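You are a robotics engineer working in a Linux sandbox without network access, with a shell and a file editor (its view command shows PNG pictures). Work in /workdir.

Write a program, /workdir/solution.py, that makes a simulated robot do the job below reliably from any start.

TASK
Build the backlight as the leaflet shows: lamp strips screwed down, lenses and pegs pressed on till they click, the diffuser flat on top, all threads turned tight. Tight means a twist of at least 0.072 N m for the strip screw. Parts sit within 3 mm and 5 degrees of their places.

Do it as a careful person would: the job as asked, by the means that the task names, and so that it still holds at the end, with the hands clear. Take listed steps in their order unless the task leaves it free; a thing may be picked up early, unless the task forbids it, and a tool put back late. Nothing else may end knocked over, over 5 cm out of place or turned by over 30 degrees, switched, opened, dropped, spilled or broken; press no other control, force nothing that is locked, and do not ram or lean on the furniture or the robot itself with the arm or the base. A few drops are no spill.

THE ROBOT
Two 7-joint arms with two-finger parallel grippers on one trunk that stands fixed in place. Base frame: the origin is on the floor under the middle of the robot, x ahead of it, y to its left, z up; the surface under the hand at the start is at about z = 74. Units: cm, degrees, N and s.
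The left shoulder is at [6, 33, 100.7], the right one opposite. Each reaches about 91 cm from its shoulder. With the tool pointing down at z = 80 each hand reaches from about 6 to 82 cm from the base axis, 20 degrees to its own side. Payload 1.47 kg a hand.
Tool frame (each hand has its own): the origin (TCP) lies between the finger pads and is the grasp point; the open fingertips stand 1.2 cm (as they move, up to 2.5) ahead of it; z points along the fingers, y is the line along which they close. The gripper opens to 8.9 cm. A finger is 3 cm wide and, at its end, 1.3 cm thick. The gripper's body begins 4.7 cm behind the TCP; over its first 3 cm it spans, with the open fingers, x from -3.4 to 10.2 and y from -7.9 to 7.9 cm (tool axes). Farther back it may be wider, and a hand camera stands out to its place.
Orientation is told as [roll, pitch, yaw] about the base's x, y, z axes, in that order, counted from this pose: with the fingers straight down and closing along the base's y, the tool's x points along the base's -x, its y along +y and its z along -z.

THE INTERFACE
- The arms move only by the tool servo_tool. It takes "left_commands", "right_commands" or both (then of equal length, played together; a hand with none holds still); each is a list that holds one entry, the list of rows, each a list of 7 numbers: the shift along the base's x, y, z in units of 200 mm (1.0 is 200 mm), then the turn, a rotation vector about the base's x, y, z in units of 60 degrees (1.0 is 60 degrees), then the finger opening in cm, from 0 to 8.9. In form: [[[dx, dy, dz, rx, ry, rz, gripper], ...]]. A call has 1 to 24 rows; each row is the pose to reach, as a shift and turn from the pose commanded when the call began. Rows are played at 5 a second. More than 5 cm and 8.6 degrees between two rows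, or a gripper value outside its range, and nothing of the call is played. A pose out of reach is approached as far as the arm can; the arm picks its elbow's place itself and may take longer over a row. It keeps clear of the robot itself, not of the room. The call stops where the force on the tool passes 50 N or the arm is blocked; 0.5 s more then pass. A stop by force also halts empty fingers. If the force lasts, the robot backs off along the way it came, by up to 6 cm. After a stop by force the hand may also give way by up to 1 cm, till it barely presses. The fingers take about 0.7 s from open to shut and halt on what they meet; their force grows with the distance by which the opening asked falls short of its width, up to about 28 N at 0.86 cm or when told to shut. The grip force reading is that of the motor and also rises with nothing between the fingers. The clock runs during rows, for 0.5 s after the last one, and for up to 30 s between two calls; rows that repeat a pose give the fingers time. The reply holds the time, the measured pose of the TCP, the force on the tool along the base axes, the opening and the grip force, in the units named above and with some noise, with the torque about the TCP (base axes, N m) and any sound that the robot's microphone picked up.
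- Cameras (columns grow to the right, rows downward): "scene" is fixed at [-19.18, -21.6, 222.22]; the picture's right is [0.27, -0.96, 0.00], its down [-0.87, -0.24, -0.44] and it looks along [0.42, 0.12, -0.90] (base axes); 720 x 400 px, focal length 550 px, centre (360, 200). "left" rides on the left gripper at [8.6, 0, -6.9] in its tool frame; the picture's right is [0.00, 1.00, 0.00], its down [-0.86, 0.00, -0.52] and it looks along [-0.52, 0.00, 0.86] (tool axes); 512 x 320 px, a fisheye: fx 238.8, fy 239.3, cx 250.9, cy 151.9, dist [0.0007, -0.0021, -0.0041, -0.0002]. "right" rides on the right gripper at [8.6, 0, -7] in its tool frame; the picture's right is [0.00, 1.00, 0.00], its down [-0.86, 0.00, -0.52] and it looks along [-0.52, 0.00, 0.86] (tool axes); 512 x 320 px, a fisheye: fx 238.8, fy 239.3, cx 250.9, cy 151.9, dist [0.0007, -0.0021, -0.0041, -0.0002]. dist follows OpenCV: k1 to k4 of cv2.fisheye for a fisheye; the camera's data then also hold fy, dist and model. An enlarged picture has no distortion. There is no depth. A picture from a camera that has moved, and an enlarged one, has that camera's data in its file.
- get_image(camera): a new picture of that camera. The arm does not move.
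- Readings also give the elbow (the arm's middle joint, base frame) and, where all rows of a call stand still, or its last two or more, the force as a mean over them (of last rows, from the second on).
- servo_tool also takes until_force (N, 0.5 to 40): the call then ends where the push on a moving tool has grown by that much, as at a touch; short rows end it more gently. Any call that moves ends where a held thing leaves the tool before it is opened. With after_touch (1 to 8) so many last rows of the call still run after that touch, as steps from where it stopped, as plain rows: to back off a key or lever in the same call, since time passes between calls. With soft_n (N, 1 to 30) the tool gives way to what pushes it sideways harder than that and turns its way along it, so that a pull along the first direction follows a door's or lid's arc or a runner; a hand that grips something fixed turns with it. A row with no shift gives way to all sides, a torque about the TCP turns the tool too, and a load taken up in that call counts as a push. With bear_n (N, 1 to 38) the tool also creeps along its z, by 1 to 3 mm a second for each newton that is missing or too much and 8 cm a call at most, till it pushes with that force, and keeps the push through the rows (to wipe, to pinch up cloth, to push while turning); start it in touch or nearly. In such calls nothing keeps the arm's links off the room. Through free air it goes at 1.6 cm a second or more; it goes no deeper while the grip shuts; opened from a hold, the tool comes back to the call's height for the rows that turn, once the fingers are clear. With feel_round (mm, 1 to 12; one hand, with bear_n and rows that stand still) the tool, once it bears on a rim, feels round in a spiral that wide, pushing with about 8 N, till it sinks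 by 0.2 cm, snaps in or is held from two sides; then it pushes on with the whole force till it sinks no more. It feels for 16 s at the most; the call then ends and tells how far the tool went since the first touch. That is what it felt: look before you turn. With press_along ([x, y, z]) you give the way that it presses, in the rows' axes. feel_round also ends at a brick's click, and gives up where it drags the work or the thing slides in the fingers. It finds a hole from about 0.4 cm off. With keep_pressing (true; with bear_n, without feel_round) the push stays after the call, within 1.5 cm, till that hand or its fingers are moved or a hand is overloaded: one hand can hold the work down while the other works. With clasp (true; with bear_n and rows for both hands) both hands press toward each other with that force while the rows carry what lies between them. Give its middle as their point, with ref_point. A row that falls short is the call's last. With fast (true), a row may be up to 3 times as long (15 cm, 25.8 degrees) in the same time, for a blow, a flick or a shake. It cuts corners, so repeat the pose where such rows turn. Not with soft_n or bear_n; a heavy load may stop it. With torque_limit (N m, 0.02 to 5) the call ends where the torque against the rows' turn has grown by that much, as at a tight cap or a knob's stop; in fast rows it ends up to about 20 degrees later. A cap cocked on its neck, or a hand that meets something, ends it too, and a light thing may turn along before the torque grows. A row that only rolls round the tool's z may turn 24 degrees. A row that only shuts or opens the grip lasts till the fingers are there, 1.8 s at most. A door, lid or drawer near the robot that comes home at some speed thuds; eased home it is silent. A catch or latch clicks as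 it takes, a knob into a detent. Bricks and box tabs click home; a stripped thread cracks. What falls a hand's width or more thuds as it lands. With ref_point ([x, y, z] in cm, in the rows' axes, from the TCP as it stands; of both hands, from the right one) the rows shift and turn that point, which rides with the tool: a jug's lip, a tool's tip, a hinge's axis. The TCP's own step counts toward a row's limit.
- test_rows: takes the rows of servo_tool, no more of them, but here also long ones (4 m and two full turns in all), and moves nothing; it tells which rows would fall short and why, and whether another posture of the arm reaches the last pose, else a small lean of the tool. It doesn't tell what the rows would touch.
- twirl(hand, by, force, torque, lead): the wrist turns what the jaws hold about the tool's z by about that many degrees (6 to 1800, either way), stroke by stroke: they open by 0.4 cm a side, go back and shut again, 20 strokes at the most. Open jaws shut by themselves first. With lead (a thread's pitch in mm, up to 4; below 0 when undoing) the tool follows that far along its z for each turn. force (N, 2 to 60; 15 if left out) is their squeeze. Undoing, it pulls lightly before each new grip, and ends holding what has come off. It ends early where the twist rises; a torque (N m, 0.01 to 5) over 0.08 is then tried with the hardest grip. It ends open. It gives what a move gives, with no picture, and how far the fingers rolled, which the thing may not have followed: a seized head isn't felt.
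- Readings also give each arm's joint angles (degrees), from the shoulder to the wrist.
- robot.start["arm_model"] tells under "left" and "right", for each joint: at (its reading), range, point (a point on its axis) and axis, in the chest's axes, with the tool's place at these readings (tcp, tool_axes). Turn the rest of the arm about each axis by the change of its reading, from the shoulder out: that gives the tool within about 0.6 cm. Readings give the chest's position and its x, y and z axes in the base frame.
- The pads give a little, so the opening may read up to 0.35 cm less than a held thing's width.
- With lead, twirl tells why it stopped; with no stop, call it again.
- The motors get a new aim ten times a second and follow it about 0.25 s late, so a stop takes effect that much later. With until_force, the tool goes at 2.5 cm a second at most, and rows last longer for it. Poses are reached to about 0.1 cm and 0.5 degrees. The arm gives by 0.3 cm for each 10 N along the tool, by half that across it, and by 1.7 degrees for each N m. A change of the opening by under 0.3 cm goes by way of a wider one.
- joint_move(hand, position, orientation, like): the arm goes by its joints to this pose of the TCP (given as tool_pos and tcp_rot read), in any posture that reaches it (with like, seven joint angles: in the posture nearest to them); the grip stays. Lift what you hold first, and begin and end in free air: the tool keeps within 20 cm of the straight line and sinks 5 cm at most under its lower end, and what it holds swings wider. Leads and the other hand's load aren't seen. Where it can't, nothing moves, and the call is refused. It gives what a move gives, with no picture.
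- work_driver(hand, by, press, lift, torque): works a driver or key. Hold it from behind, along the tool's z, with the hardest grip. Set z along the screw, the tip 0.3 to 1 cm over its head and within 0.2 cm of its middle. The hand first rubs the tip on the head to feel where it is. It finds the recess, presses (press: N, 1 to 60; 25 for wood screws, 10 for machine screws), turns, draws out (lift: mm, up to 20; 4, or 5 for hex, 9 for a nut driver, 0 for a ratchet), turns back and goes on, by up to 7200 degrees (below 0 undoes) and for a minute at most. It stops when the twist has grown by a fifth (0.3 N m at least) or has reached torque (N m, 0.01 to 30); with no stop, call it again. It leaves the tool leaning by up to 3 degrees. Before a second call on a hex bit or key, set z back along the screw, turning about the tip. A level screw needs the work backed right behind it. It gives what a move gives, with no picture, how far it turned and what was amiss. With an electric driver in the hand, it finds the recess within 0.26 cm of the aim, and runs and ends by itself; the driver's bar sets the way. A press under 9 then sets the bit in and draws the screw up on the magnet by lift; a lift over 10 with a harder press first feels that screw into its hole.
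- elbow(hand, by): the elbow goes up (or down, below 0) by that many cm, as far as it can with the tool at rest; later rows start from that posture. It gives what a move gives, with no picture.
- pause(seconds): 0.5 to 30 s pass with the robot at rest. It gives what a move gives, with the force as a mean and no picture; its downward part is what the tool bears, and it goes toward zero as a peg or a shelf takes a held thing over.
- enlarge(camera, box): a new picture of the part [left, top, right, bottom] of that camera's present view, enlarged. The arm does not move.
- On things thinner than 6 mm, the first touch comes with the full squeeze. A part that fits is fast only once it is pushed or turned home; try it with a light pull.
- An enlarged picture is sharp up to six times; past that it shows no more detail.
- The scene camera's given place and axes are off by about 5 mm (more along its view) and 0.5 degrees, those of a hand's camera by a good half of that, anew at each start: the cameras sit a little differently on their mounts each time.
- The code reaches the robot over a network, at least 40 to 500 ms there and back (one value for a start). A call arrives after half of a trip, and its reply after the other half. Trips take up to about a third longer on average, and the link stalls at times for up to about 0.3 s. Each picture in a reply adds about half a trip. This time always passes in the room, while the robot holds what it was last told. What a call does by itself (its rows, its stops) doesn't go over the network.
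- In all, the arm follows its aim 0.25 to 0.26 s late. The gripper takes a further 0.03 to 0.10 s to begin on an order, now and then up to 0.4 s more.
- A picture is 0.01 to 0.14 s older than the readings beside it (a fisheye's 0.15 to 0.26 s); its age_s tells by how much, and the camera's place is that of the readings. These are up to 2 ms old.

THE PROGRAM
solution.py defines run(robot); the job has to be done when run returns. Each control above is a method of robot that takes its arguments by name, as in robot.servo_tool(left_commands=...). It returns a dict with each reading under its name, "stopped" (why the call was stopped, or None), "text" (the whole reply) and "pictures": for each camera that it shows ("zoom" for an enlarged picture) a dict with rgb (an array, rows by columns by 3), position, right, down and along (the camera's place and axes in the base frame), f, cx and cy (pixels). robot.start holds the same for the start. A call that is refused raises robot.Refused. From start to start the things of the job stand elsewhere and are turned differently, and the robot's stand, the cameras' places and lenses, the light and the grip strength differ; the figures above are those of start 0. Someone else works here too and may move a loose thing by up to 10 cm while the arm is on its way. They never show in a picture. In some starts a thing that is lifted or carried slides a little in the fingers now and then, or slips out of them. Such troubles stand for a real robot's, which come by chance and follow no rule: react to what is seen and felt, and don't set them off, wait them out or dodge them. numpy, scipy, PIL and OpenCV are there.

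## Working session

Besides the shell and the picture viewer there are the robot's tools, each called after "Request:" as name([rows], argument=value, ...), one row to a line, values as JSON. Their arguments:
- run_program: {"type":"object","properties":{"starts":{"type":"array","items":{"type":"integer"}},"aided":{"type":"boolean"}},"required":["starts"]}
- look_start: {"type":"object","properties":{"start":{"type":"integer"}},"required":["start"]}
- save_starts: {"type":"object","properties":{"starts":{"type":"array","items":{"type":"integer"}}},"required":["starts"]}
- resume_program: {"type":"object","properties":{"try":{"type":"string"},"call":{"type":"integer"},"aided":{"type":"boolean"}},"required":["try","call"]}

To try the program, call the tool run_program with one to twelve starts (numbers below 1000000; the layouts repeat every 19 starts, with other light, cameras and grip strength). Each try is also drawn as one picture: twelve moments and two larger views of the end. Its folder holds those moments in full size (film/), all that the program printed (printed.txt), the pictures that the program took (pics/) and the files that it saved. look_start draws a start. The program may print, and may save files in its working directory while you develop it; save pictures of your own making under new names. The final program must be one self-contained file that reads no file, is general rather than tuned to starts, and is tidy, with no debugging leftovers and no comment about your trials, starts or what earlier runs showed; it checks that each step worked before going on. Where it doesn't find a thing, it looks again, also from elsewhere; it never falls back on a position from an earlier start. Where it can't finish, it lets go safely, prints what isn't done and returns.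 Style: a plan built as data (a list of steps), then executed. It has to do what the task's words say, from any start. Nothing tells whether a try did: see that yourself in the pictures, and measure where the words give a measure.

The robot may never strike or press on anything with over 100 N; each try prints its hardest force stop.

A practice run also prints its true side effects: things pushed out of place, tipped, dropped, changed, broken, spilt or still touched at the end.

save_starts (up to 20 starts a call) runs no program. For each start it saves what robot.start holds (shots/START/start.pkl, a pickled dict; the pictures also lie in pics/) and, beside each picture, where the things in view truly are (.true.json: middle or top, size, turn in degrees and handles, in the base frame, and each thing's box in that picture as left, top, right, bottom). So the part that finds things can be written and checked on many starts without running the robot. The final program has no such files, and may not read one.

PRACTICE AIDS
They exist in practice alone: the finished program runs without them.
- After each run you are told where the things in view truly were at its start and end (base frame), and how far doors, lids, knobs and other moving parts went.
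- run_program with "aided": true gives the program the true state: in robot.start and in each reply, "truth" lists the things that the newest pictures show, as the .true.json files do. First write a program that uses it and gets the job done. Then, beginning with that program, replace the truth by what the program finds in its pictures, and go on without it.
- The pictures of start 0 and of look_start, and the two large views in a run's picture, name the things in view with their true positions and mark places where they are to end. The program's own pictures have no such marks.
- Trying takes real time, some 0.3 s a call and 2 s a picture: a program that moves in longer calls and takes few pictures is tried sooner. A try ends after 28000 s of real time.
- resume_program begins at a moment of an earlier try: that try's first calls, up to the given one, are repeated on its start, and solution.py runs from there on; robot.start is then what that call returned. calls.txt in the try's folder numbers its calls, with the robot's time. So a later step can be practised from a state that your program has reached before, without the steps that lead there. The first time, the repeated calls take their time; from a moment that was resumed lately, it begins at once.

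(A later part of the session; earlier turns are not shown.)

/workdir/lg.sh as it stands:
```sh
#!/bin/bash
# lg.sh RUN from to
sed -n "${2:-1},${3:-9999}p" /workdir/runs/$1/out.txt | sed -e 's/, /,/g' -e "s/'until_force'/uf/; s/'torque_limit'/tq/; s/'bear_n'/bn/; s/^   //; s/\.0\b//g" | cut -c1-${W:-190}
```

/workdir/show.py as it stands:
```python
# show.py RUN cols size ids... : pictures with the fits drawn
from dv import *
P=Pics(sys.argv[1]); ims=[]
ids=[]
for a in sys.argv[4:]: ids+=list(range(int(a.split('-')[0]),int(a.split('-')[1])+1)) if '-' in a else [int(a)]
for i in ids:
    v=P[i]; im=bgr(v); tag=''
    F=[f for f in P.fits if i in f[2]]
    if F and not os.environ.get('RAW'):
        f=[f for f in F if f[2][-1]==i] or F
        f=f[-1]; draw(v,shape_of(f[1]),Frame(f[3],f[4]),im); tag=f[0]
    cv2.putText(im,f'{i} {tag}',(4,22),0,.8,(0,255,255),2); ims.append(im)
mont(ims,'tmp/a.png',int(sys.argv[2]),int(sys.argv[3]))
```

```bash
cd /workdir && grep -h -i "twirl\|rolled\|twist" runs/0*/printed.txt runs/0*/out.txt 2>/dev/null | cut -c1-420 | sort | uniq | head -20; ./lg.sh 019_start4 175 178;  ./lg.sh 019_start4 298 339; grep -h "touch\|sight LED\|pressed" runs/019_start4/out.txt | cut -c1-110
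```

```text
fingers rolled: 0.0
twirl 111.8 [46.81, -6.04, 78.37] [0.0, 0.0, -232.4] F [-0.3, 0.2, -0.6] M [0.0, 0.01, 0.02] w 0.02 22.8 True ['fingers rolled: 0.0', 'strokes: 0', 'stopped: the jaws are shut, and hold nothing'] rt 127.12
twirl 117.8 [46.73, -5.97, 78.05] [-0.4, -0.3, -406.7] F [0.9, 0.0, 0.1] M [-0.01, -0.02, -0.01] w 1.49 0.1 False ['fingers rolled: 540.0', 'strokes: 5'] rt 135.04
twirl 141.3 [46.68, -6.07, 77.87] [0.4, 0.5, -271.3] F [0.9, -0.1, 0.5] M [0.01, 0.01, 0.02] w 1.5 0.1 False ['fingers rolled: 1080.0', 'strokes: 7'] rt 206.61
twirl 148.6 [46.82, -5.9, 77.97] [-0.2, 0.8, -290.2] F [-0.2, 1.3, -0.3] M [-0.03, 0.0, 0.01] w 1.5 0.2 False ['fingers rolled: 910.0', 'strokes: 7'] rt 209.79
twirl 155.5 [46.69, -5.93, 77.96] [-0.4, -0.5, -406.8] F [-0.1, 0.2, 0.6] M [-0.02, 0.08, 0.02] w 1.49 0.1 False ['fingers rolled: 540.0', 'strokes: 4'] rt 219.89
twirl 181.2 [46.8, -5.91, 77.73] [-0.8, 0.8, -330.4] F [0.4, 0.3, 0.3] M [0.0, 0.02, 0.03] w 1.55 0.0 False ['fingers rolled: 400.0', 'strokes: 4'] rt 285.89
twirl 192.0 [46.61, -5.97, 77.8] [-0.4, -0.5, -407.2] F [0.6, -0.4, -0.5] M [0.01, 0.0, 0.03] w 1.49 0.1 False ['fingers rolled: 540.0', 'strokes: 4'] rt 310.76
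twirl 208.9 [46.87, -5.86, 77.68] [-1.1, -0.2, -370.7] F [1.0, 0.6, 0.0] M [0.01, 0.03, 0.02] w 1.45 0.0 False ['fingers rolled: 400.0', 'strokes: 3'] rt 358.48
twirl 211.6 [46.62, -5.84, 77.65] [0.1, 0.4, -379.4] F [-0.5, 0.5, -0.2] M [-0.03, -0.03, -0.03] w 1.5 0.0 False ['fingers rolled: 1008.0', 'strokes: 8'] rt 398.76
twirl 229.4 [46.52, -5.68, 77.79] [-0.8, 0.1, -407.6] F [0.5, 0.8, -0.2] M [0.03, 0.0, 0.01] w 1.49 0.1 False ['fingers rolled: 540.0', 'strokes: 4'] rt 410.45
twirl 232.4 [46.57, -5.61, 77.97] [-0.8, -0.2, -407.6] F [0.2, 0.6, 0.8] M [0.02, 0.01, -0.01] w 0.0 22.7 True ['fingers rolled: 0.0', 'strokes: 0', 'stopped: the grip shut on nothing'] rt 420.93
twirl 235.6 [46.85, -5.8, 77.65] [-0.9, -0.5, -410.8] F [0.5, 0.6, 0.3] M [0.02, -0.03, 0.01] w 1.45 0.3 False ['fingers rolled: 400.0', 'strokes: 3'] rt 437.09
twirl 280.9 [46.82, -5.73, 77.67] [0.6, 0.8, -248.6] F [-0.3, -0.1, 0.0] M [0.02, 0.0, 0.0] w 1.45 0.0 True ['fingers rolled: 360.0', 'strokes: 5', 'stopped: the twist at the wrist rose to the torque asked for'] rt 536.68
twirl 91.3 [46.64, -6.45, 77.58] [0.0, -0.2, -90.2] F [-0.2, -0.1, 0.0] M [0.01, 0.01, 0.01] w 0.01 22.6 True ['fingers rolled: 0.0', 'strokes: 0', 'stopped: the jaws are shut, and hold nothing'] rt 175.95
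twirl 94.5 [46.64, -6.45, 77.58] [0.0, -0.2, -90.2] F [0.2, -0.3, 0.6] M [0.04, 0.02, 0.0] w 0.01 22.7 True ['fingers rolled: 0.0', 'strokes: 0', 'stopped: the jaws are shut, and hold nothing'] rt 181.29
twirl 97.5 [46.64, -6.45, 77.58] [0.0, -0.2, -90.2] F [-0.2, 0.1, -0.2] M [0.01, 0.0, -0.04] w 0.01 22.5 True ['fingers rolled: 0.0', 'strokes: 0', 'stopped: the jaws are shut, and hold nothing'] rt 188.7
settled 5 [-0.03,0.02,-0.02,0,0,-0.08]
> l {uf: 3} [47.14,3.18,77.85,-0.1,0.1,-89.7] F [-0.2,0.1,-1] w 1.8 STOP heard: snap
touch [-0,0.08,-0.08]
-- done; call 285 t 596 rt 1013
== press a peg in ((-12.5,0),)
identify peg [87] [0.91] [62.79,29.27,75.29] y0 t0 TRUE [62.8,29.3] [74,76.8] 51 0
grasp yaw 0 offset 0 risk 1.86
sight peg [88] [0.8] [62.94,29.23,75.29] y0 t0 d [0.15,-0.03,0] TRUE [62.8,29.3] [74,76.8] 51 0
hover peg [87,88] [0.89,0.81] [62.79,29.25,75.07] y0 t0 d [-0,-0.01,-0.22] TRUE [62.8,29.3] [74,76.8] 51 0
> l {uf: 4} [62.75,29.42,78.6,-0.1,0.1,0] F [0.8,0.1,0.3] w 2.26 
settled 2 [-0.02,-0.03,0.01,-0.3,0,0.3]
> l {uf: 4} [62.78,29.25,77.31,0,-0.5,0.2] F [-0.1,-0.5,-0.1] w 2.26 
settled 0 [0.01,0,0.01,-0,0.5,-0.2]
grasp 1.3 1.3 [-0.01,0,2.24]
sight HOLE [89] [0.99] [42.71,6.28,74.92] y0 t0 d [0.88,-0.11,0]
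sight peg [90] [0.64] [41.67,6.38,79.23] y-89.9 t0 d [-0.03,-0,0] TRUE [41.7,6.4] [78.1,80.9] -39 1
held peg [90] [0.64] [41.67,6.38,79.23] y-89.9 t0 d [-0.03,-0,0] TRUE [41.7,6.4] [78.1,80.9] -39 1
settled 5 [0.08,0.04,-0.04,-0.2,0.2,-0.08]
> l {uf: 3} [42.74,6.28,78.08,0.2,-0.1,-89.7] F [-0.3,0.5,0.7] w 1.3 STOP
touch [-0,0,0.47]
> l {bn: 8} [42.73,6.26,77.89,0.2,-0.1,-89.7] F [-1.3,2.9,7] w 1.3 
pressed [-0.01,-0.02,0.28]
> l {bn: 13} [42.74,6.28,77.57,0.3,0,-89.8] F [-3.8,4.9,11.8] w 1.3  heard: snap
pressed [-0,0,-0.04]
-- done; call 474 t 924.6 rt 1527
== press a peg in ((-4.5,0),)
identify peg [91] [0.91] [30.41,16.77,75.29] y0 t0 TRUE [30.4,16.8] [74.4,77.2] 127 0
grasp yaw -30 offset -1 risk 3.35
sight peg [92] [0.87] [30.25,16.81,75.29] y0 t0 d [-0.16,0.04,0] TRUE [30.4,16.8] [74.4,77.2] 127 0
hover peg [91,92] [0.89,0.87] [30.39,16.74,75.49] y0 t0 d [-0.01,-0.02,0.2] TRUE [30.4,16.8] [74.4,77.2] 127 0
> l {uf: 4} [31.25,16.26,79.26,-0.2,0.1,-30] F [0.1,-0.9,0] w 2.21 
settled 0 [0.01,-0.02,-0.02,0.2,-0.1,-0]
> l {uf: 4} [31.23,16.2,77.71,0.4,0.1,-30.1] F [-0.7,-0.2,0.5] w 2.21 
settled 0 [0.03,0.04,0.03,-0.4,-0.1,0.1]
grasp 1.28 1.3 [-0.99,0,2.22]
sight HOLE [93] [0.99] [42.42,-1.73,74.92] y0 t0 d [-0.32,-0.01,0]
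sight peg [94] [0.54] [42.72,-1.66,79.33] y-59.6 t0 d [-0.06,-0.01,0] TRUE [42.8,-1.6] [78.2,81] 67 2
held peg [94] [0.54] [42.72,-1.66,79.33] y-59.6 t0 d [-0.06,-0.01,0] TRUE [42.8,-1.6] [78.2,81] 67 2
settled 5 [0.03,0,-0.01,0.3,-0.3,-0.08]
> l {uf: 3} [42.44,-2.73,78.19,-0.4,0.3,-89.6] F [-0.1,-0.3,-0.2] w 1.28 STOP
touch [-0.04,-0.02,0.59]
> l {bn: 8} [42.46,-2.77,77.87,-0.3,0.1,-89.6] F [-3.1,3.9,7.8] w 1.28 
pressed [-0.02,-0.06,0.27]
> l {bn: 13} [42.47,-2.78,77.55,-0.1,0.1,-89.6] F [-4.1,5.6,12.6] w 1.28  heard: snap
pressed [-0.01,-0.07,-0.05]
-- done; call 498 t 969.4 rt 1613
   touch [0.06, 0.03, 0.44]
   touch [-0.03, -0.02, 0.26]
   sight LED [57] [0.98] [47.12, 3.64, 75.38] y0.0 t0 d [0.33, -0.39, 0.0]
   touch [-0.0, 0.08, -0.08]
   sight LED [61] [0.99] [38.12, 3.91, 75.38] y0.0 t0 d [-0.0, 0.31, 0.0]
   touch [-0.01, 0.03, -0.05]
   sight LED [65] [0.98] [46.89, -2.78, 75.38] y0.0 t0 d [-0.25, -0.32, 0.0]
   touch [-0.03, 0.05, -0.04]
   sight LED [69] [0.98] [37.87, -2.52, 75.38] y0.0 t0 d [-0.02, 0.29, 0.0]
   touch [0.0, 0.07, -0.07]
   sight LED [73] [0.99] [46.64, -10.0, 75.38] y0.0 t0 d [-0.26, -0.32, 0.0]
   touch [-0.01, 0.07, -0.01]
   sight LED [77] [0.98] [37.62, -9.7, 75.38] y0.0 t0 d [-0.02, 0.33, 0.0]
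   touch [0.03, 0.05, -0.01]
   sight LED [81] [0.99] [46.43, -16.35, 75.38] y0.0 t0 d [-0.21, -0.28, 0.0]
   touch [0.02, 0.02, 0.02]
   sight LED [85] [0.99] [37.42, -16.13, 75.38] y0.0 t0 d [-0.01, 0.26, 0.0]
   touch [0.01, 0.1, -0.09]
   touch [-0.0, 0.0, 0.47]
   pressed [-0.01, -0.02, 0.28]
   pressed [-0.0, 0.0, -0.04]
   touch [-0.04, -0.02, 0.59]
   pressed [-0.02, -0.06, 0.27]
   pressed [-0.01, -0.07, -0.05]
   touch [-0.02, -0.01, 0.55]
   pressed [-0.0, -0.02, 0.28]
   pressed [0.01, -0.04, -0.05]
   touch [0.04, -0.07, 0.48]
   pressed [0.04, -0.05, 0.26]
   pressed [0.02, -0.07, -0.04]
```

```bash
cd /workdir && ./lg.sh 019_start0 49 294 | grep -v "^scan\|^settled\|uf: 4} .* w [0-9.]* $\|tq: 0.09} .* w [0-9.]* $" | W=170 cut -c1-170 | grep -v "^sight \(lens\|screw\)" | head -150
```

```text
== screw a strip down (4.5,)
  seen screw 0.87* 0.87* 0.63(52,22) 0.63(44,22) 0.60(44,18) 0.59(48,22) 0.59(52,18) 0.54(28,12)
 true [(28.8,34.3,74,0),(26.6,12.7,74.4,0)]
  seen lens 0.96* 0.95* 0.95* 0.93* 0.93* 0.93* 0.92* 0.90*
 true [(49.5,34.4,74,0),(23,-7,74,0),(43.4,34,74,0),(45.9,9.3,74,0),(31.5,23.8,74.4,0),(22.7,0.4,74,0),(22.4,18.4,74,0),(54,-2.3,74,0)]
  seen peg 0.91(56,3) 0.91* 0.89* 0.85(55,9)
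 true [(58.5,6.6,74,0),(56.8,29.6,74,0)]
identify screw [45] [0.82] [28.78,34.2,75.05] y0 t0 TRUE [28.8,34.3] [74,75.1] -133 0
test left hand would fall short: row 13 (row 13: the arm would meet the robot's body; short by 0.7 cm and 0 degrees; another posture of the arm reaches the last pose)
test left hand would fall short: row 12 (row 12: the arm would meet the robot's body; short by 0.6 cm and 0 degrees; another posture of the arm reaches the last pose)
test left hand would fall short: row 8,9,10,11,12,13,14,15 (row 8: joint 2,7 at its end (1 is at the shoulder); short by 0.1 cm and 51 degrees; another posture of the arm
test left hand would fall short: row 12 (row 12: the arm would meet the robot's body; short by 1.7 cm and 0 degrees; another posture of the arm reaches the last pose)
test left hand would fall short: row 8,9,10,11,12,13,14,15 (row 8: joint 2,7 at its end (1 is at the shoulder); short by 0.2 cm and 43 degrees; another posture of the arm
test left hand would fall short: row 12 (row 12: the arm would meet the robot's body; short by 1.7 cm and 0 degrees; another posture of the arm reaches the last pose)
test left hand would fall short: row 14 (row 14: the arm would meet the robot's body; short by 1.1 cm and 0 degrees; another posture of the arm reaches the last pose)
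test left hand would fall short: row 8,9,10,11,12,13,14,15 (row 8: joint 2,7 at its end (1 is at the shoulder); short by 0.1 cm and 35 degrees; another posture of the arm
test left hand would fall short: row 12 (row 12: the arm would meet the robot's body; short by 0.8 cm and 0 degrees; another posture of the arm reaches the last pose)
test left hand would fall short: row 8,9,10,11,12,13,14,15 (row 8: joint 2,7 at its end (1 is at the shoulder); short by 0.1 cm and 51 degrees; another posture of the arm
grasp yaw -110 offset 0.5 risk 2.56
hover screw [45,46] [0.81,0.81] [28.72,34.19,74.97] y0 t0 d [-0.06,-0.01,-0.07] TRUE [28.8,34.3] [74,75.1] -133 0
> l {uf: 4} [28.86,34.67,77.31,0,-0.3,-110.1] F [-1.1,0.6,1.2] w 1.88 STOP
grasp 0 0.88 [0.47,0,2.44]
!! MISHAP screw a strip down the fingers did not shut on the thing as they should
== screw a strip down (4.5,)
identify screw [51] [0.8] [28.82,34.3,75.05] y0 t0 TRUE [28.7,34.3] [74,75.1] -133 0
grasp yaw -80 offset 0.5 risk 0.81
hover screw [51,52] [0.97,0.8] [28.73,34.31,74.86] y0 t0 d [-0.09,0.02,-0.19] TRUE [28.7,34.3] [74,75.1] -133 0
grasp 0.88 0.88 [0.45,0,2.31]
sight HOLE [53] [0.92] [41.79,-11.05,75.1] y0 t0 d [-0.03,-0.02,0]
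held screw [54] [0.71] [41.86,-11.12,79.17] y139 t0 d [-0.04,-0.06,0] TRUE [41.9,-11.1] [78.3,79.4] 5 1
> l {uf: 3} [41.56,-11.37,77.99,0.2,0.3,59] F [-0.4,0.5,0.9] w 0.88 STOP
touch [-0.03,0.01,0.4]
stroke 310.7 570.82 [0.08,0.05,2.81]
stroke 310.4 881.22 [-0.06,-0.07,2.72]
stroke 309.5 1190.72 [-0.02,-0.02,2.66]
stroke 309.6 1500.32 [0.01,0.06,2.49]
stroke 309.9 1810.22 [-0.17,-0.02,2.53]
> l {tq: 0.09} [41.81,-11.01,77.63,0.1,0.1,-132.7] F [0.2,-1.2,0.2] w 0.86 STOP
stroke 237 2047.22 [0.02,0.04,2.53]
> l {tq: 0.09} [41.81,-11.04,77.66,0.2,-0.1,46.4] F [0,0.3,-1] w 0.9 STOP
stroke 57.8 2105.02 [0.02,0.01,2.56]
-- done; call 217 t 357.9 rt 674
== screw a strip down (-4.5,)
identify screw [56] [0.92] [26.58,12.69,75.05] y0 t0 TRUE [26.6,12.7] [74.4,75.5] 28 0
grasp yaw -90 offset 0 risk 0.27
hover screw [56,57] [0.94,0.8] [26.57,12.69,75.24] y0 t0 d [-0.01,-0,0.19] TRUE [26.6,12.7] [74.4,75.5] 28 0
grasp 0.93 0.88 [-0.04,0,2.2]
sight HOLE [58] [0.87] [32.77,-11.03,75.1] y0 t0 d [-0.01,0.04,0]
held screw [59] [0.81] [32.74,-11.17,79.23] y141.3 t0 d [-0.01,-0.07,0] TRUE [32.8,-11.1] [78.4,79.5] 170 1
> l {uf: 3} [32.82,-10.92,77.84,0.3,0.2,51.1] F [-0.9,-0.1,0.1] w 0.93 STOP
touch [0.02,0.01,0.36]
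stroke 310 570.29 [0.1,-0.03,2.82]
stroke 310.1 880.39 [-0.07,0.06,2.68]
stroke 309.9 1190.29 [-0.02,0.04,2.64]
stroke 310.5 1500.79 [-0.01,0,2.55]
stroke 310 1810.79 [-0.03,0.05,2.5]
> l {tq: 0.09} [32.78,-11.09,77.64,0,0.3,-144.3] F [-0.7,1.6,1.3] w 0.87 STOP
stroke 240.5 2051.29 [0.01,-0.06,2.54]
> l {tq: 0.09} [32.81,-11.06,77.61,-0.1,0.3,64.5] F [-0.3,-1,-0.7] w 0.89 STOP
stroke 31.7 2082.99 [0.04,-0.03,2.51]
-- done; call 278 t 480.8 rt 859
== press a lens on ((-10,4.5),)
identify lens [61] [0.96] [49.43,34.37,74.56] y0 t0 TRUE [49.5,34.4] [74,74.9] 59 0
grasp yaw 90 offset -0.5 risk 0.7
hover lens [61,62] [0.93,0.79] [49.45,34.37,74.33] y0 t0 d [0.03,0,-0.23] TRUE [49.5,34.4] [74,74.9] 59 0
grasp 1.76 1.76 [-0.54,0,2.5]
sight LED [63] [0.99] [41.9,-1.27,75.36] y0 t0 d [0.16,-0.27,0]
held lens [64] [0.34] [41.65,-1.14,79.24] y-180 t0 d [-0.03,-0.1,0] TRUE [41.7,-1.1] [78.9,79.8] -121 0
> l {uf: 3} [41.9,-1.68,78.06,-0.1,-0,-89.5] F [0.1,-1.1,-0.6] w 1.76 STOP
touch [-0.03,0.03,0.11]
> l {bn: 8} [41.91,-1.66,77.94,-0.3,0,-89.5] F [-3.7,1.8,7.3] w 1.76  heard: snap
pressed [-0.02,0.05,-0.01]
-- done; call 302 t 517.7 rt 912
== press a lens on ((-10,-4.5),)
identify lens [65] [0.98] [43.38,33.96,74.56] y0 t0 TRUE [43.4,34] [74,74.9] -55 0
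grasp yaw -90 offset 1 risk 0.65
hover lens [65,66] [0.98,0.88] [43.37,33.96,74.34] y0 t0 d [-0.01,-0,-0.22] TRUE [43.4,34] [74,74.9] -55 0
grasp 1.75 1.76 [0.97,0,2.39]
sight LED [67] [0.99] [32.87,-1.15,75.36] y0 t0 d [-0.03,0.15,0]
held lens [68] [0.71] [32.84,-1.22,79.3] y-0.5 t0 d [-0.02,0.08,0] TRUE [32.9,-1.2] [79,79.9] -56 0
> l {uf: 3} [32.9,-0.23,77.84,-0.1,0.1,-90] F [-0.1,1.3,-1.5] w 1.75 STOP heard: snap
touch [0.01,0.02,0.01]
-- done; call 326 t 549 rt 967
== press a lens on ((-3.6,4.5),)
identify lens [69] [0.98] [31.51,23.77,74.56] y0 t0 TRUE [31.5,23.8] [74.4,75.3] 164 0
grasp yaw -90 offset 0 risk 0.17
hover lens [69,70] [0.98,0.88] [31.49,23.77,74.71] y0 t0 d [-0.01,-0,0.14] TRUE [31.5,23.8] [74.4,75.3] 164 0
grasp 1.74 1.76 [-0.06,0,2.45]
sight LED [71] [0.99] [41.8,-7.66,75.36] y0 t0 d [-0.09,-0.13,0]
held lens [72] [0.46] [41.79,-7.58,79.1] y0 t0 d [-0.04,-0.05,0] TRUE [41.8,-7.6] [78.8,79.7] 165 0
> l {uf: 3} [41.83,-7.61,77.87,0,0,-90] F [-0.2,0.4,-0.6] w 1.74 STOP heard: snap
touch [-0.01,0.05,-0.03]
-- done; call 350 t 580.8 rt 1020
== press a lens on ((-3.6,-4.5),)
identify lens [73] [0.94] [22.39,18.32,74.56] y0 t0 TRUE [22.4,18.4] [74,74.9] -49 0
grasp yaw 180 offset -0.5 risk 0.9
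hover lens [73,74] [0.94,0.8] [22.39,18.32,74.44] y0 t0 d [0,-0.01,-0.12] TRUE [22.4,18.4] [74,74.9] -49 0
grasp 1.78 1.76 [-0.49,0,2.36]
sight LED [75] [0.99] [32.85,-7.54,75.36] y0 t0 d [0.04,0.14,0]
held lens [76] [0.27] [32.75,-7.77,79.22] y-89.4 t1 d [0.07,-0.02,0] TRUE [32.7,-7.8] [78.8,79.7] -139 0
> r {uf: 3} [32.81,-6.99,77.91,0.1,0.2,90.2] F [-0.3,-0.2,-0.3] w 1.78 STOP heard: snap
touch [0.03,0.04,0.11]
-- done; call 376 t 624 rt 1087
== press a lens on ((3.6,4.5),)
identify lens [77] [0.96] [45.9,9.23,74.56] y0 t0 TRUE [45.9,9.3] [74,74.9] -82 0
grasp yaw 160 offset -1 risk 1.64
hover lens [77,78] [0.96,0.79] [45.9,9.23,74.37] y0 t0 d [-0,-0.01,-0.19] TRUE [45.9,9.3] [74,74.9] -82 0
> r {uf: 4} [44.99,9.57,79.56,0,-0.1,159.9] F [0.1,-1.2,0.2] w 2.75 STOP
!! MISHAP press a lens on the fingers met something beside it
== press a lens on ((3.6,4.5),)
identify lens [83] [0.97] [45.87,9.28,74.37] y0 t0 TRUE [45.9,9.3] [74,74.9] -82 0
grasp yaw 20 offset -1 risk 2.15
hover lens [83,84] [0.96,0.82] [45.88,9.26,74.29] y0 t0 d [0.01,-0.01,-0.07] TRUE [45.9,9.3] [74,74.9] -82 0
> r {uf: 4} [46.77,9.52,80.41,-0.2,0.1,20.1] F [1.1,0.3,1.5] w 2.78 STOP
!! MISHAP press a lens on the fingers met something beside it
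== press a lens on ((3.6,4.5),)
identify lens [89] [0.97] [45.95,9.25,74.29] y0 t0 TRUE [45.9,9.3] [74,74.9] -82 0
grasp yaw -50 offset 0 risk 2.25
hover lens [89,90] [0.97,0.71] [45.93,9.24,74.37] y0 t0 d [-0.01,-0.01,0.07] TRUE [45.9,9.3] [74,74.9] -82 0
> r {uf: 4} [46.15,9.27,79.68,0.2,-0.2,-49.9] F [0.2,-0.6,1.2] w 2.76 STOP
!! MISHAP press a lens on the fingers met something beside it
== press a lens on ((3.6,4.5),)
identify lens [95] [0.97] [45.97,9.25,74.37] y0 t0 TRUE [45.9,9.3] [74,74.9] -82 0
grasp yaw 50 offset 0 risk 2.35
hover lens [95,96] [0.97,0.84] [45.96,9.26,74.38] y0 t0 d [-0.01,0.01,0.01] TRUE [45.9,9.3] [74,74.9] -82 0
> r {uf: 4} [45.89,9.31,80.49,0,0.3,50.1] F [-0.6,0.8,0.4] w 2.71 STOP
!! MISHAP press a lens on the fingers met something beside it
== press a lens on ((3.6,4.5),)
identify lens [101] [0.97] [45.93,9.25,74.38] y0 t0 TRUE [45.9,9.3] [74,74.9] -82 0
grasp yaw 90 offset 1 risk 2.12
hover lens [101,102] [0.97,0.83] [45.92,9.25,74.35] y0 t0 d [-0.01,0,-0.03] TRUE [45.9,9.3] [74,74.9] -82 0
> r {uf: 4} [46,8.19,80.32,-0.3,0,89.8] F [-0.6,-0.4,-0.8] w 2.76 STOP
!! MISHAP press a lens on the fingers met something beside it
== press a lens on ((3.6,4.5),)
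identify lens [107] [0.96] [45.94,9.23,74.35] y0 t0 TRUE [45.9,9.3] [74,74.9] -82 0
grasp yaw 160 offset -1 risk 3.63
hover lens [107,108] [0.96,0.79] [45.94,9.24,74.36] y0 t0 d [0,0,0.01] TRUE [45.9,9.3] [74,74.9] -82 0
> r {uf: 4} [45,9.61,77.14,0.1,-0.1,160] F [0.2,0.5,0.2] w 2.75 STOP
!! MISHAP press a lens on the fingers met something beside it
```

```bash
cd /workdir && ls runs/019_start0/film; ./lg.sh 019_start0 215 294 | grep -v "^scan" | grep "^>\|^settled" | cut -c1-150; grep -h "STOP" runs/019_start0/out.txt | head -3 | cut -c1-300
```

```text
00_0s.png
01_29s.png
02_75s.png
03_105s.png
04_138s.png
05_194s.png
06_242s.png
07_334s.png
08_418s.png
09_521s.png
10_717s.png
11_780s.png
> l {uf: 4} [31.49,23.91,78.64,-0.1,0,-90] F [-0.3,-0.1,0] w 2.72 
settled 1 [-0.03,-0.05,-0.03,0.1,0,0]
> l {uf: 4} [31.47,23.71,77.14,0.3,0.2,-90] F [-0.6,0,-0.6] w 2.72 
settled 1 [-0.02,0.06,-0.03,0.1,0,0]
settled 5 [0.03,-0.02,-0.09,0,0,0.17]
> l {uf: 3} [41.83,-7.61,77.87,0,0,-90] F [-0.2,0.4,-0.6] w 1.74 STOP heard: snap
> r {uf: 4} [21.89,18.24,78.24,-0.1,-0.1,179.8] F [0.3,0,0.5] w 2.76 
settled 4 [0.04,-0,-0.02,0.2,0.1,-0.1]
> r {uf: 4} [21.89,18.34,76.8,0.2,0.3,179.7] F [-0.7,0.5,-0.7] w 2.76 
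settled 0 [0,-0.02,0.06,-0.2,-0.3,0.3]
settled 3 [-0.03,-0.01,0.01,-0.1,-0.2,-0.03]
> r {uf: 3} [32.81,-6.99,77.91,0.1,0.2,90.2] F [-0.3,-0.2,-0.3] w 1.78 STOP heard: snap
> r {uf: 4} [44.99,9.57,79.56,0,-0.1,159.9] F [0.1,-1.2,0.2] w 2.75 STOP
> r {uf: 4} [46.77,9.52,80.41,-0.2,0.1,20.1] F [1.1,0.3,1.5] w 2.78 STOP
> r {uf: 4} [46.15,9.27,79.68,0.2,-0.2,-49.9] F [0.2,-0.6,1.2] w 2.76 STOP
> r {uf: 4} [45.89,9.31,80.49,0,0.3,50.1] F [-0.6,0.8,0.4] w 2.71 STOP
> r {uf: 4} [46,8.19,80.32,-0.3,0,89.8] F [-0.6,-0.4,-0.8] w 2.76 STOP
> r {uf: 4} [45.09,9.68,78.2,0.1,-0.1,160] F [-0.9,1.5,0.9] w 2.77 
settled 1 [-0.04,0.01,0.06,0.2,-0.4,0]
> r {uf: 4} [45,9.61,77.14,0.1,-0.1,160] F [0.2,0.5,0.2] w 2.75 STOP
   > l {'until_force': 3} [38.35, -10.68, 77.33, 0.3, -0.1, -53.2] F [-0.9, -0.3, 0.4] w 0.03 STOP
   > l {'until_force': 4} [41.85, -10.99, 77.44, -0.3, -0.1, -90.2] F [0.9, 1.1, 0.1] w 1.81 STOP
   > l {'until_force': 4} [32.82, -11.03, 77.42, -0.1, 0.0, -90.1] F [1.4, -0.1, 1.6] w 1.81 STOP
```

View /workdir/runs/019_start0/film.png

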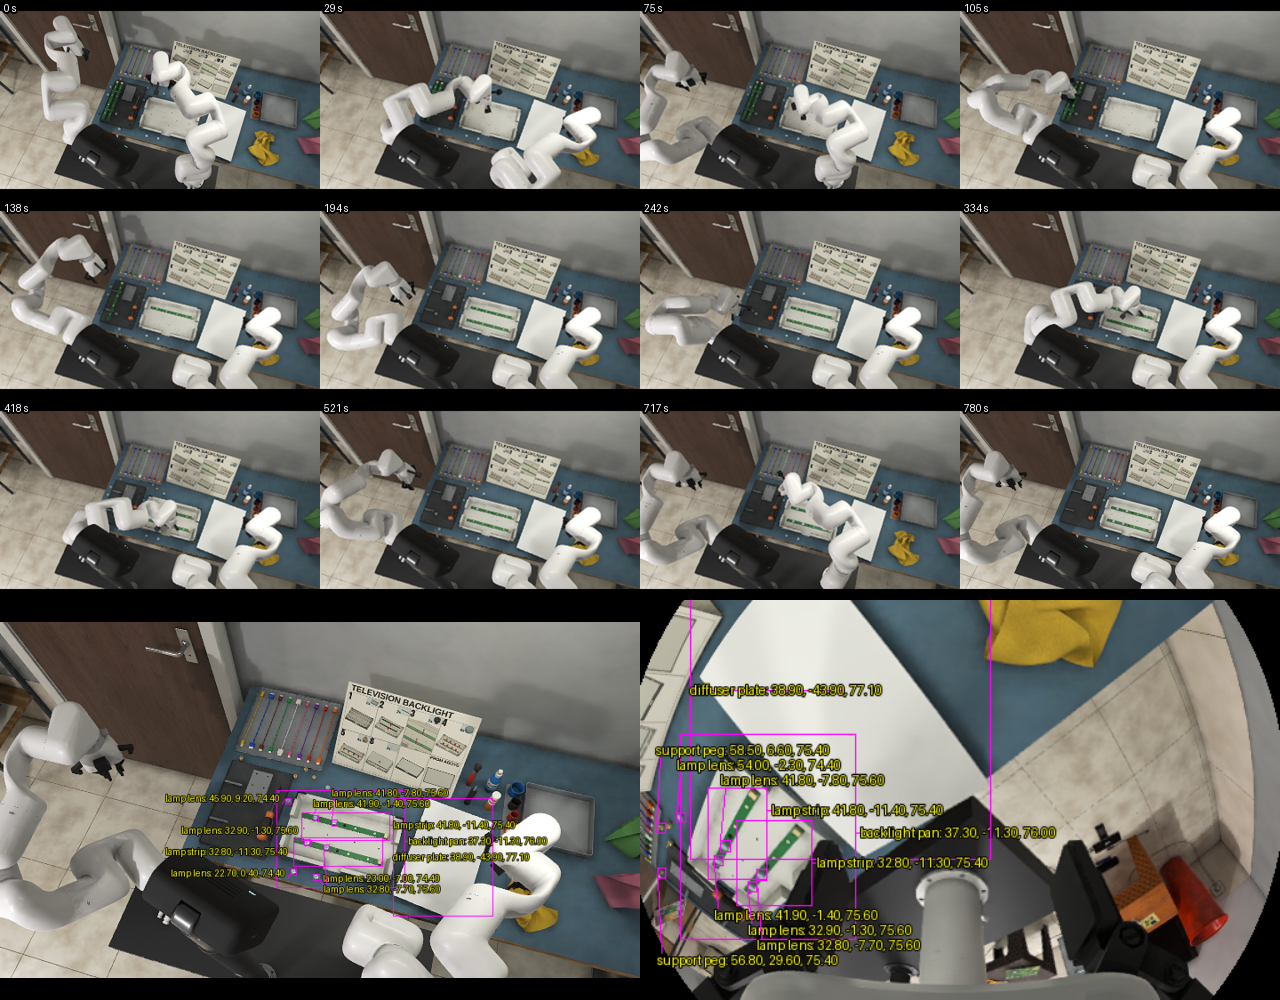

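```bash
cd /workdir && python3 show.py 019_start0 3 500 77 78 102 45 46 52
```

```text
(no output)
```

View /workdir/tmp/a.png

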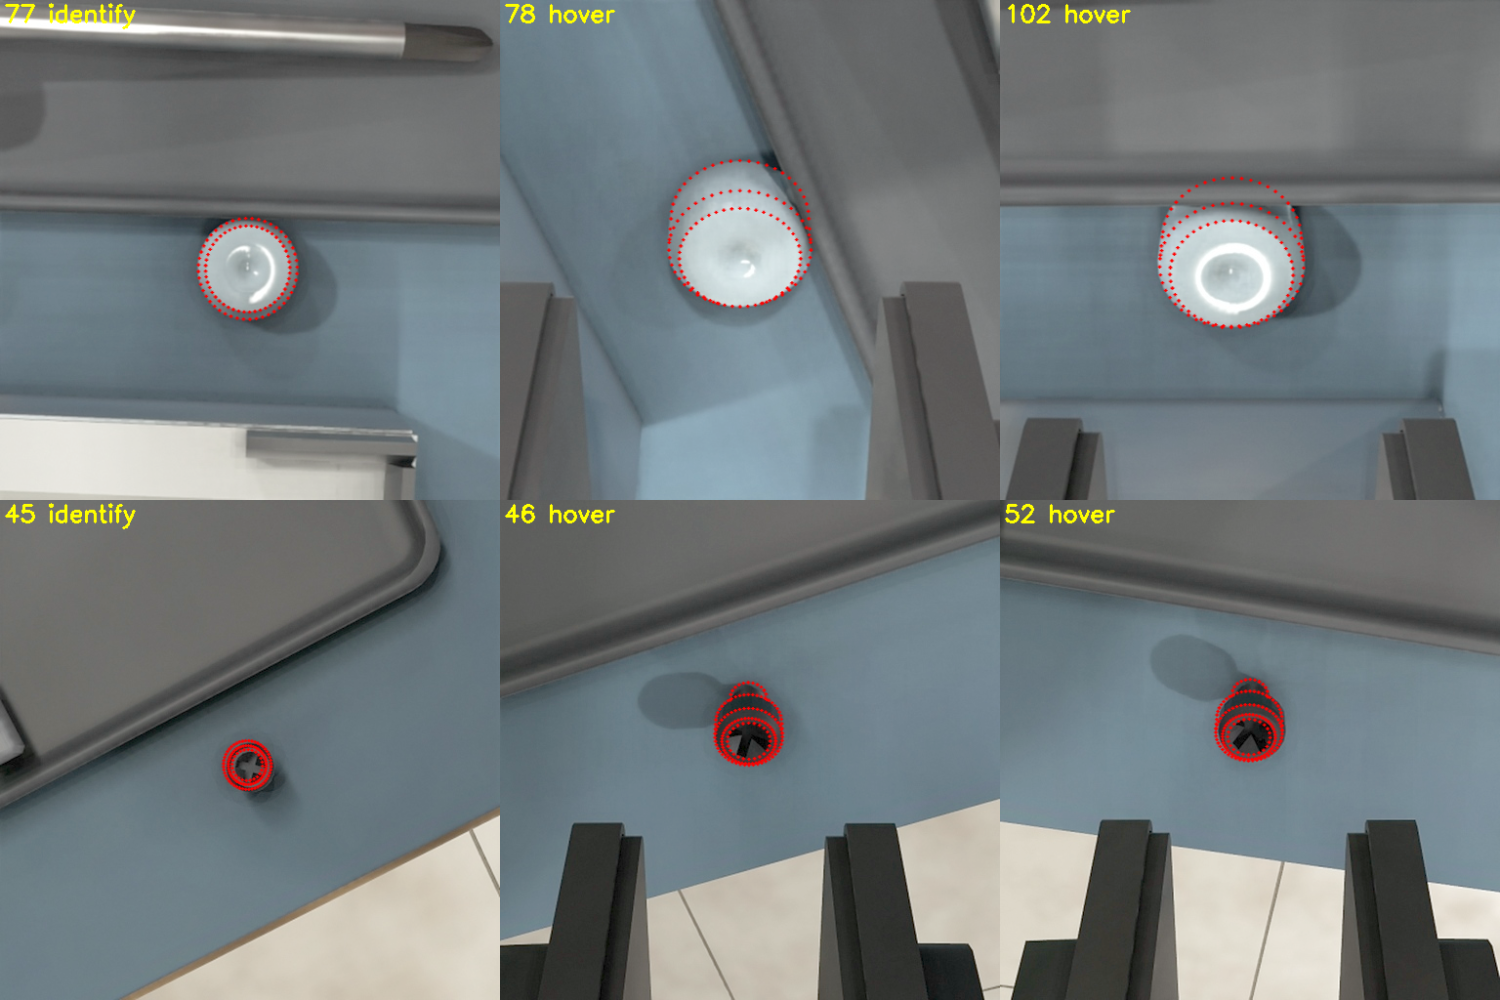

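```bash
cd /workdir && ./lg.sh 019_start7 49 264 | grep -v "^scan\|^settled\|uf: 4} .* w [0-9.]* $" | cut -c1-170 | grep -v "^sight \(lens\)" | head -70
```

```text
  seen screw 0.70* 0.67* 0.60(57,17) 0.59(53,17) 0.56(53,14)
 true [(62.9,21,74,0),(63.3,14.5,74,0)]
  seen lens 0.98* 0.98* 0.98* 0.97* 0.96* 0.96* 0.95* 0.94*
 true [(27.1,24,74,0),(60.1,-1.7,74,0),(27.3,8,74,0),(51.2,30.7,74,0),(31.1,10.4,74.4,0),(33.5,29.5,74,0),(60.6,-21.7,74,0),(60.9,-7.8,74,0)]
  seen peg 0.87* 0.86* 0.85* 0.83*
 true [(32.3,16.6,74.4,0),(27.2,-10.1,74,0),(39.6,17.8,74.4,0),(27.1,-5.4,74,0)]
identify screw [61] [0.79] [62.92,21.06,75.06] y0 t0 TRUE [62.9,21] [74,75.1] -4 0
grasp yaw 0 offset 0 risk 1.78
sight screw [62] [0.87] [63.02,21.01,75.06] y0 t0 d [0.1,-0.06,0] TRUE [62.9,21] [74,75.1] -4 0
hover screw [61,62] [0.93,0.87] [62.86,21.01,74.83] y0 t0 d [-0.06,-0.06,-0.23] TRUE [62.9,21] [74,75.1] -4 0
grasp 0.89 0.88 [-0.02,0,2.26]
sight HOLE [63] [0.84] [46.66,-14.84,75.11] y0 t0 d [0.01,-0,0]
sight screw [64] [0.76] [46.62,-14.96,79.12] y60 t0 d [-0.03,-0.12,0] TRUE [46.6,-14.8] [78.3,79.5] 58 2
held screw [64] [0.76] [46.62,-14.96,79.12] y60 t0 d [-0.03,-0.12,0] TRUE [46.6,-14.8] [78.3,79.5] 58 2
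> l {uf: 3} [46.77,-14.72,78.11,0.1,0,60.6] F [-0.2,0.4,-0.2] w 0.89 STOP
touch [0.06,-0.01,0.56]
> l {tq: 0.09} [46.59,-14.89,77.91,0.2,0.1,-204.9] F [0,-0.3,-0.3] w 0.87 
stroke 310.3 570.16 [-0.07,-0.05,2.8]
!! MISHAP screw a strip down the screw's head is not between the fingers
== screw a strip down (4.5,)
identify screw [69] [0.91] [41.74,-19.06,75.06] y0.1 t8 TRUE [41.8,-19] [74.9,76] 17 180
grasp yaw -30.38 offset -0 risk 0.17
sight screw [70] [0.5] [41.59,-18.94,75.06] y0.1 t8 d [-0.15,0.12,0] TRUE [41.8,-19] [74.9,76] 17 180
hover screw [69,70] [0.81,0.48] [41.73,-19.06,75.38] y0 t0 d [-0.01,0,0.32] TRUE [41.8,-19] [74.9,76] 17 180
grasp yaw -30 offset 0 risk 0.15
sight screw [71] [0.35] [41.88,-19.15,75.38] y0 t0 d [0.15,-0.09,0] TRUE [41.8,-19] [74.9,76] 17 180
hover screw [69,71] [0.82,0.41] [41.73,-19.06,75.1] y0 t0 d [0,-0,-0.27] TRUE [41.8,-19] [74.9,76] 17 180
grasp 0.88 0.88 [-0.05,0,2.35]
sight HOLE [72] [0.88] [46.64,-14.8,75.11] y0 t0 d [-0.02,0.04,0]
sight screw [73] [0.41] [46.66,-14.96,79.09] y90.4 t0 d [0.03,-0.06,0] TRUE [46.6,-14.9] [78.8,79.9] 107 180
held screw [73] [0.41] [46.66,-14.96,79.09] y90.4 t0 d [0.03,-0.06,0] TRUE [46.6,-14.9] [78.8,79.9] 107 180
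> l {uf: 3} [46.64,-14.76,77.69,0,0.2,60.3] F [0.5,-0.3,1.3] w 0.88 STOP
touch [0,-0.07,0.05]
!! MISHAP screw a strip down the screw's head is not between the fingers
== screw a strip down (4.5,)
identify screw [78] [0.76] [46.62,-14.67,75.06] y0 t0 TRUE [46.6,-14.7] [75.1,76.2] -147 180
grasp yaw 0 offset -1 risk 1.39
sight screw [79] [0.34] [46.41,-14.72,75.06] y0 t0 d [-0.21,-0.05,0] TRUE [46.6,-14.7] [75.1,76.2] -147 180
hover screw [78,79] [0.7,0.41] [46.53,-14.72,75.24] y0 t0 d [-0.09,-0.05,0.18] TRUE [46.6,-14.7] [75.1,76.2] -147 180
grasp 0.94 0.88 [-1.02,0,2.38]
sight HOLE [80] [0.92] [46.65,-14.81,75.11] y0 t0 d [0.01,-0.01,0]
sight screw [81] [0.41] [46.58,-14.82,79.04] y60.6 t1 d [-0.05,-0.14,0] TRUE [46.6,-14.6] [78.9,80] -86 179
held screw [81] [0.41] [46.58,-14.82,79.04] y60.6 t1 d [-0.05,-0.14,0] TRUE [46.6,-14.6] [78.9,80] -86 179
> l {uf: 3} [47.22,-13.83,77.6,0,-0.3,60.4] F [1,0.7,0.9] w 0.94 STOP
touch [0.01,-0.05,-0.06]
!! MISHAP screw a strip down the screw's head is not between the fingers
== screw a strip down (4.5,)
identify screw [86] [0.53] [41.5,-13.75,75.06] y0 t0 TRUE [41.2,-13.7] [74.5,76] 87 69
!! MISHAP screw a strip down it is not where it was seen
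== screw a strip down (4.5,)
identify screw [91] [0.36] [57.26,17.58,75.06] y0 t0
!! MISHAP screw a strip down it is not where it was seen
== screw a strip down (4.5,)
identify screw [96] [0.96] [63.32,14.53,75.06] y0 t0 TRUE [63.3,14.5] [74,75.1] 21 0
grasp yaw -10 offset 0.5 risk 1.91
sight screw [97] [0.81] [63.45,14.46,75.06] y0 t0 d [0.13,-0.06,0] TRUE [63.3,14.5] [74,75.1] 21 0
hover screw [96,97] [0.93,0.78] [63.32,14.51,74.86] y0 t0 d [-0,-0.01,-0.2] TRUE [63.3,14.5] [74,75.1] 21 0
grasp 0.87 0.88 [0.44,0,2.38]
sight HOLE [98] NONE
locate PAN [99] [0.8] [43.42,-14.49,74.91] y-90.4 t0 TRUE [43.3,-14.5] [74,78] -90 0
sight PAN_MARKS [100] [0.83] [43.39,-14.48,74.91] y-90.4 t0 d [-0.03,0.01,0] TRUE [43.3,-14.5] [74,78] -90 0
sight HOLE [101] [0.91] [47.82,-14.57,75.11] y0 t0 d [-0.07,-0.07,0]
sight screw [102] [0.7] [47.97,-14.44,78.99] y70.8 t0 d [0.04,-0.07,0] TRUE [48,-14.4] [78.1,79.3] 90 3
held screw [102] [0.7] [47.97,-14.44,78.99] y70.8 t0 d [0.04,-0.07,0] TRUE [48,-14.4] [78.1,79.3] 90 3
> l {uf: 3} [47.6,-14.97,78.35,0,0.1,60.6] F [-0.1,-0.7,-0.5] w 0.87 STOP
touch [0.03,-0.09,0.68]
> l {tq: 0.09} [47.8,-14.53,77.92,-0.1,-0.2,-204.8] F [-3.5,1.3,0.3] w 0.88 
stroke 310.1 569.87 [-0.02,0.04,2.81]
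> l {tq: 0.09} [47.78,-14.58,77.83,0,-0.2,-204.8] F [0.8,2.3,1.8] w 0.87 
stroke 310.3 880.17 [-0.04,-0.01,2.72]
```

```bash
cd /workdir && ./lg.sh 019_start5 9 226 | grep -v "^scan\|^settled\|uf: 4} .* w [0-9.]* $" | cut -c1-170 | head -70
```

```text
== lay a lamp strip on its pins (4.5,)
locate STRIP [15] [0.9] [44.71,20.75,75.82] y0 t0 TRUE [44.8,20.7] [75.6,76.6] 0 0
sight STRIP [16] [0.93] [44.69,20.76,75.82] y0 t0 d [-0.02,0.01,0] TRUE [44.8,20.7] [75.6,76.6] 0 0
sight STRIP [17] [0.97] [44.73,20.69,75.76] y0 t0 d [0.03,-0.06,0] TRUE [44.8,20.7] [75.6,76.6] 0 0
strip STRIP [16,17] [0.9,0.97] [44.7,20.7,75.73] y0 t0 TRUE [44.8,20.7] [75.6,76.6] 0 0
grasp 1.8 1.8 [-0.01,0,2.17]
sight HOLE [18] [0.97] [39.23,-26.98,74.9] y0 t0 d [-0.03,0.01,0]
held strip STRIP [19] [0.84] [43.68,-22.56,79.54] y-89.6 t0 d [-0.08,-0.06,0] TRUE [43.8,-22.5] [79.3,80.4] -89 0
> r {uf: 4} [43.8,-22.41,77.65,-0.2,-0.1,-90] F [-0.8,0.2,0.4] w 1.8 STOP
strip height [0,0,0.38]
locate PAN [20] [0.87] [39.27,-22.47,74.9] y-89.7 t0 TRUE [39.3,-22.5] [74,78] -90 0
sight PAN_MARKS [21] [0.82] [39.26,-22.47,74.9] y-89.7 t0 d [-0.01,-0,0] TRUE [39.3,-22.5] [74,78] -90 0
sight STRIP [21] [0.87] [43.74,-22.44,75.1] y-89.9 t0 d [-0.02,0.01,0] TRUE [43.8,-22.4] [74.9,75.9] -90 0
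strip ends [0.03,0.07]
-- done; call 57 t 133.2 rt 205
== lay a lamp strip on its pins (-4.5,)
locate STRIP [22] [0.91] [44.84,17.71,75.82] y-0.1 t0 TRUE [44.9,17.7] [75.6,76.6] 0 0
sight STRIP [23] [0.94] [44.85,17.72,75.82] y-0.1 t0 d [0.01,0.01,0] TRUE [44.9,17.7] [75.6,76.6] 0 0
sight STRIP [24] [0.96] [44.87,17.65,75.8] y-0.1 t0 d [0.02,-0.07,0] TRUE [44.9,17.7] [75.6,76.6] 0 0
strip STRIP [23,24] [0.92,0.96] [44.85,17.66,75.77] y-0.1 t0 TRUE [44.9,17.7] [75.6,76.6] 0 0
grasp 1.82 1.8 [-0.06,0,2.15]
> r {} [35.98,-18.07,82.8,0.2,0,-79] F [-0.9,-0.2,-1] w 0.74 STOP stopped in row 13 (right hand): the held thing left the tool; the commanded pose is now the measured one
!! MISHAP lay a lamp strip on its pins the right hand lost what it held
== lay a lamp strip on its pins (-4.5,)
locate STRIP [29] [0.24] [44.99,23.01,75.82] y0.3 t0
locate STRIP [29] [0.23] [43.51,22.97,75.82] y0.3 t0
locate STRIP [29] [0.18] [45.17,22.77,75.82] y-2.8 t0
locate STRIP [29] [0.23] [42.95,22.97,75.82] y0.4 t0
locate STRIP [30] [0.21] [44.76,23.11,75.82] y-179.9 t0
locate STRIP [30] [0.17] [46,23.12,75.82] y0.2 t0
locate STRIP [30] [0.21] [44.75,23.11,75.82] y-179.9 t0
locate STRIP [30] [0.19] [42.89,23.05,75.82] y0.6 t0
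locate STRIP [31] [0.28] [65.07,6.9,75.82] y-89.9 t0
locate STRIP [31] [0.3] [65.08,7.88,75.82] y90.1 t0
locate STRIP [31] [0.22] [45.69,23.15,75.82] y-0.1 t0
locate STRIP [31] [0.16] [45.89,23.41,75.82] y174.9 t0
locate STRIP [32] [0.38] [37.09,-12.39,75.82] y-73.8 t0
locate STRIP [32] [0.4] [36.19,-9.43,75.82] y-74.3 t0
locate STRIP [32] [0.57] [37.95,-15.6,75.82] y105.9 t0 TRUE [37.9,-15.5] [74.9,78.6] -74 5
sight STRIP [33] [0.74] [37.88,-15.3,75.82] y-74.5 t0 d [-0.07,0.31,0] TRUE [37.9,-15.5] [74.9,78.6] -74 5
sight STRIP [34] [0.62] [37.82,-15.18,76.07] y-74.5 t0 d [-0.07,0.1,0] TRUE [37.9,-15.5] [74.9,78.6] -74 5
strip STRIP [33,34] [0.69,0.61] [37.87,-15.3,76.52] y-74.5 t0 TRUE [37.9,-15.5] [74.9,78.6] -74 5
grasp 1.79 1.8 [-0,0,2.04]
sight HOLE [35] [0.97] [39.31,-26.94,74.9] y0 t0 d [0.03,0.03,0]
held strip STRIP [36] [0.66] [34.76,-22.76,79.62] y-89.9 t0 d [-0.04,-0.28,-0] TRUE [34.8,-22.6] [78,81.7] -90 5
> l {uf: 4} [34.89,-22.08,77.78,-0.2,-0.2,-89.6] F [-0.2,1.1,1.9] w 1.79 STOP
strip height [0.07,0.1,0.64]
!! MISHAP lay a lamp strip on its pins the strip did not go over its pins
> l {uf: 2} [39.41,-22.39,77.43,0,0,-89.6] F [0,-1.4,-0.1] w 1.79 STOP
== lay a lamp strip on its pins (-4.5,)
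locate STRIP [41] [0.24] [45.88,22.92,75.82] y179.7 t0
locate STRIP [41] [0.23] [44.85,22.9,75.82] y-0.3 t0
locate STRIP [41] [0.23] [43.03,22.86,75.82] y-0 t0
locate STRIP [41] [0.2] [41.69,22.87,75.82] y-179.9 t0
locate STRIP [42] [0.26] [45.34,22.99,75.82] y179.7 t0
locate STRIP [42] [0.24] [44.56,23.01,75.82] y-0.4 t0
locate STRIP [42] [0.24] [42.07,22.96,75.82] y-0 t0
locate STRIP [42] [0.25] [45.04,22.99,75.82] y-0.5 t0
locate STRIP [43] [0.4] [65.08,8.24,75.82] y89.8 t0
locate STRIP [43] [0.35] [65.08,11.8,75.82] y89.8 t0
locate STRIP [43] [0.27] [45.85,23.06,75.82] y0.4 t0
locate STRIP [43] [0.26] [45.82,23.07,75.82] y0.3 t0
locate STRIP [44] [0.35] [39.17,-14.99,75.82] y-89.4 t0
locate STRIP [44] [0.2] [50.61,-14.27,75.82] y92.2 t0
locate STRIP [44] [0.34] [39.2,-12.4,75.82] y90.3 t0
locate STRIP [44] [0.27] [39.22,-14.08,75.82] y-89.7 t0
locate STRIP [45] [0.12] [50.43,-14.1,75.82] y-89.7 t0
locate STRIP [45] [0.07] [50.48,-12.17,75.82] y90.1 t0
locate STRIP [45] [0.28] [65.11,6.6,75.82] y-90.3 t0
locate STRIP [45] [0.36] [65.12,8.89,75.82] y89.8 t0
```

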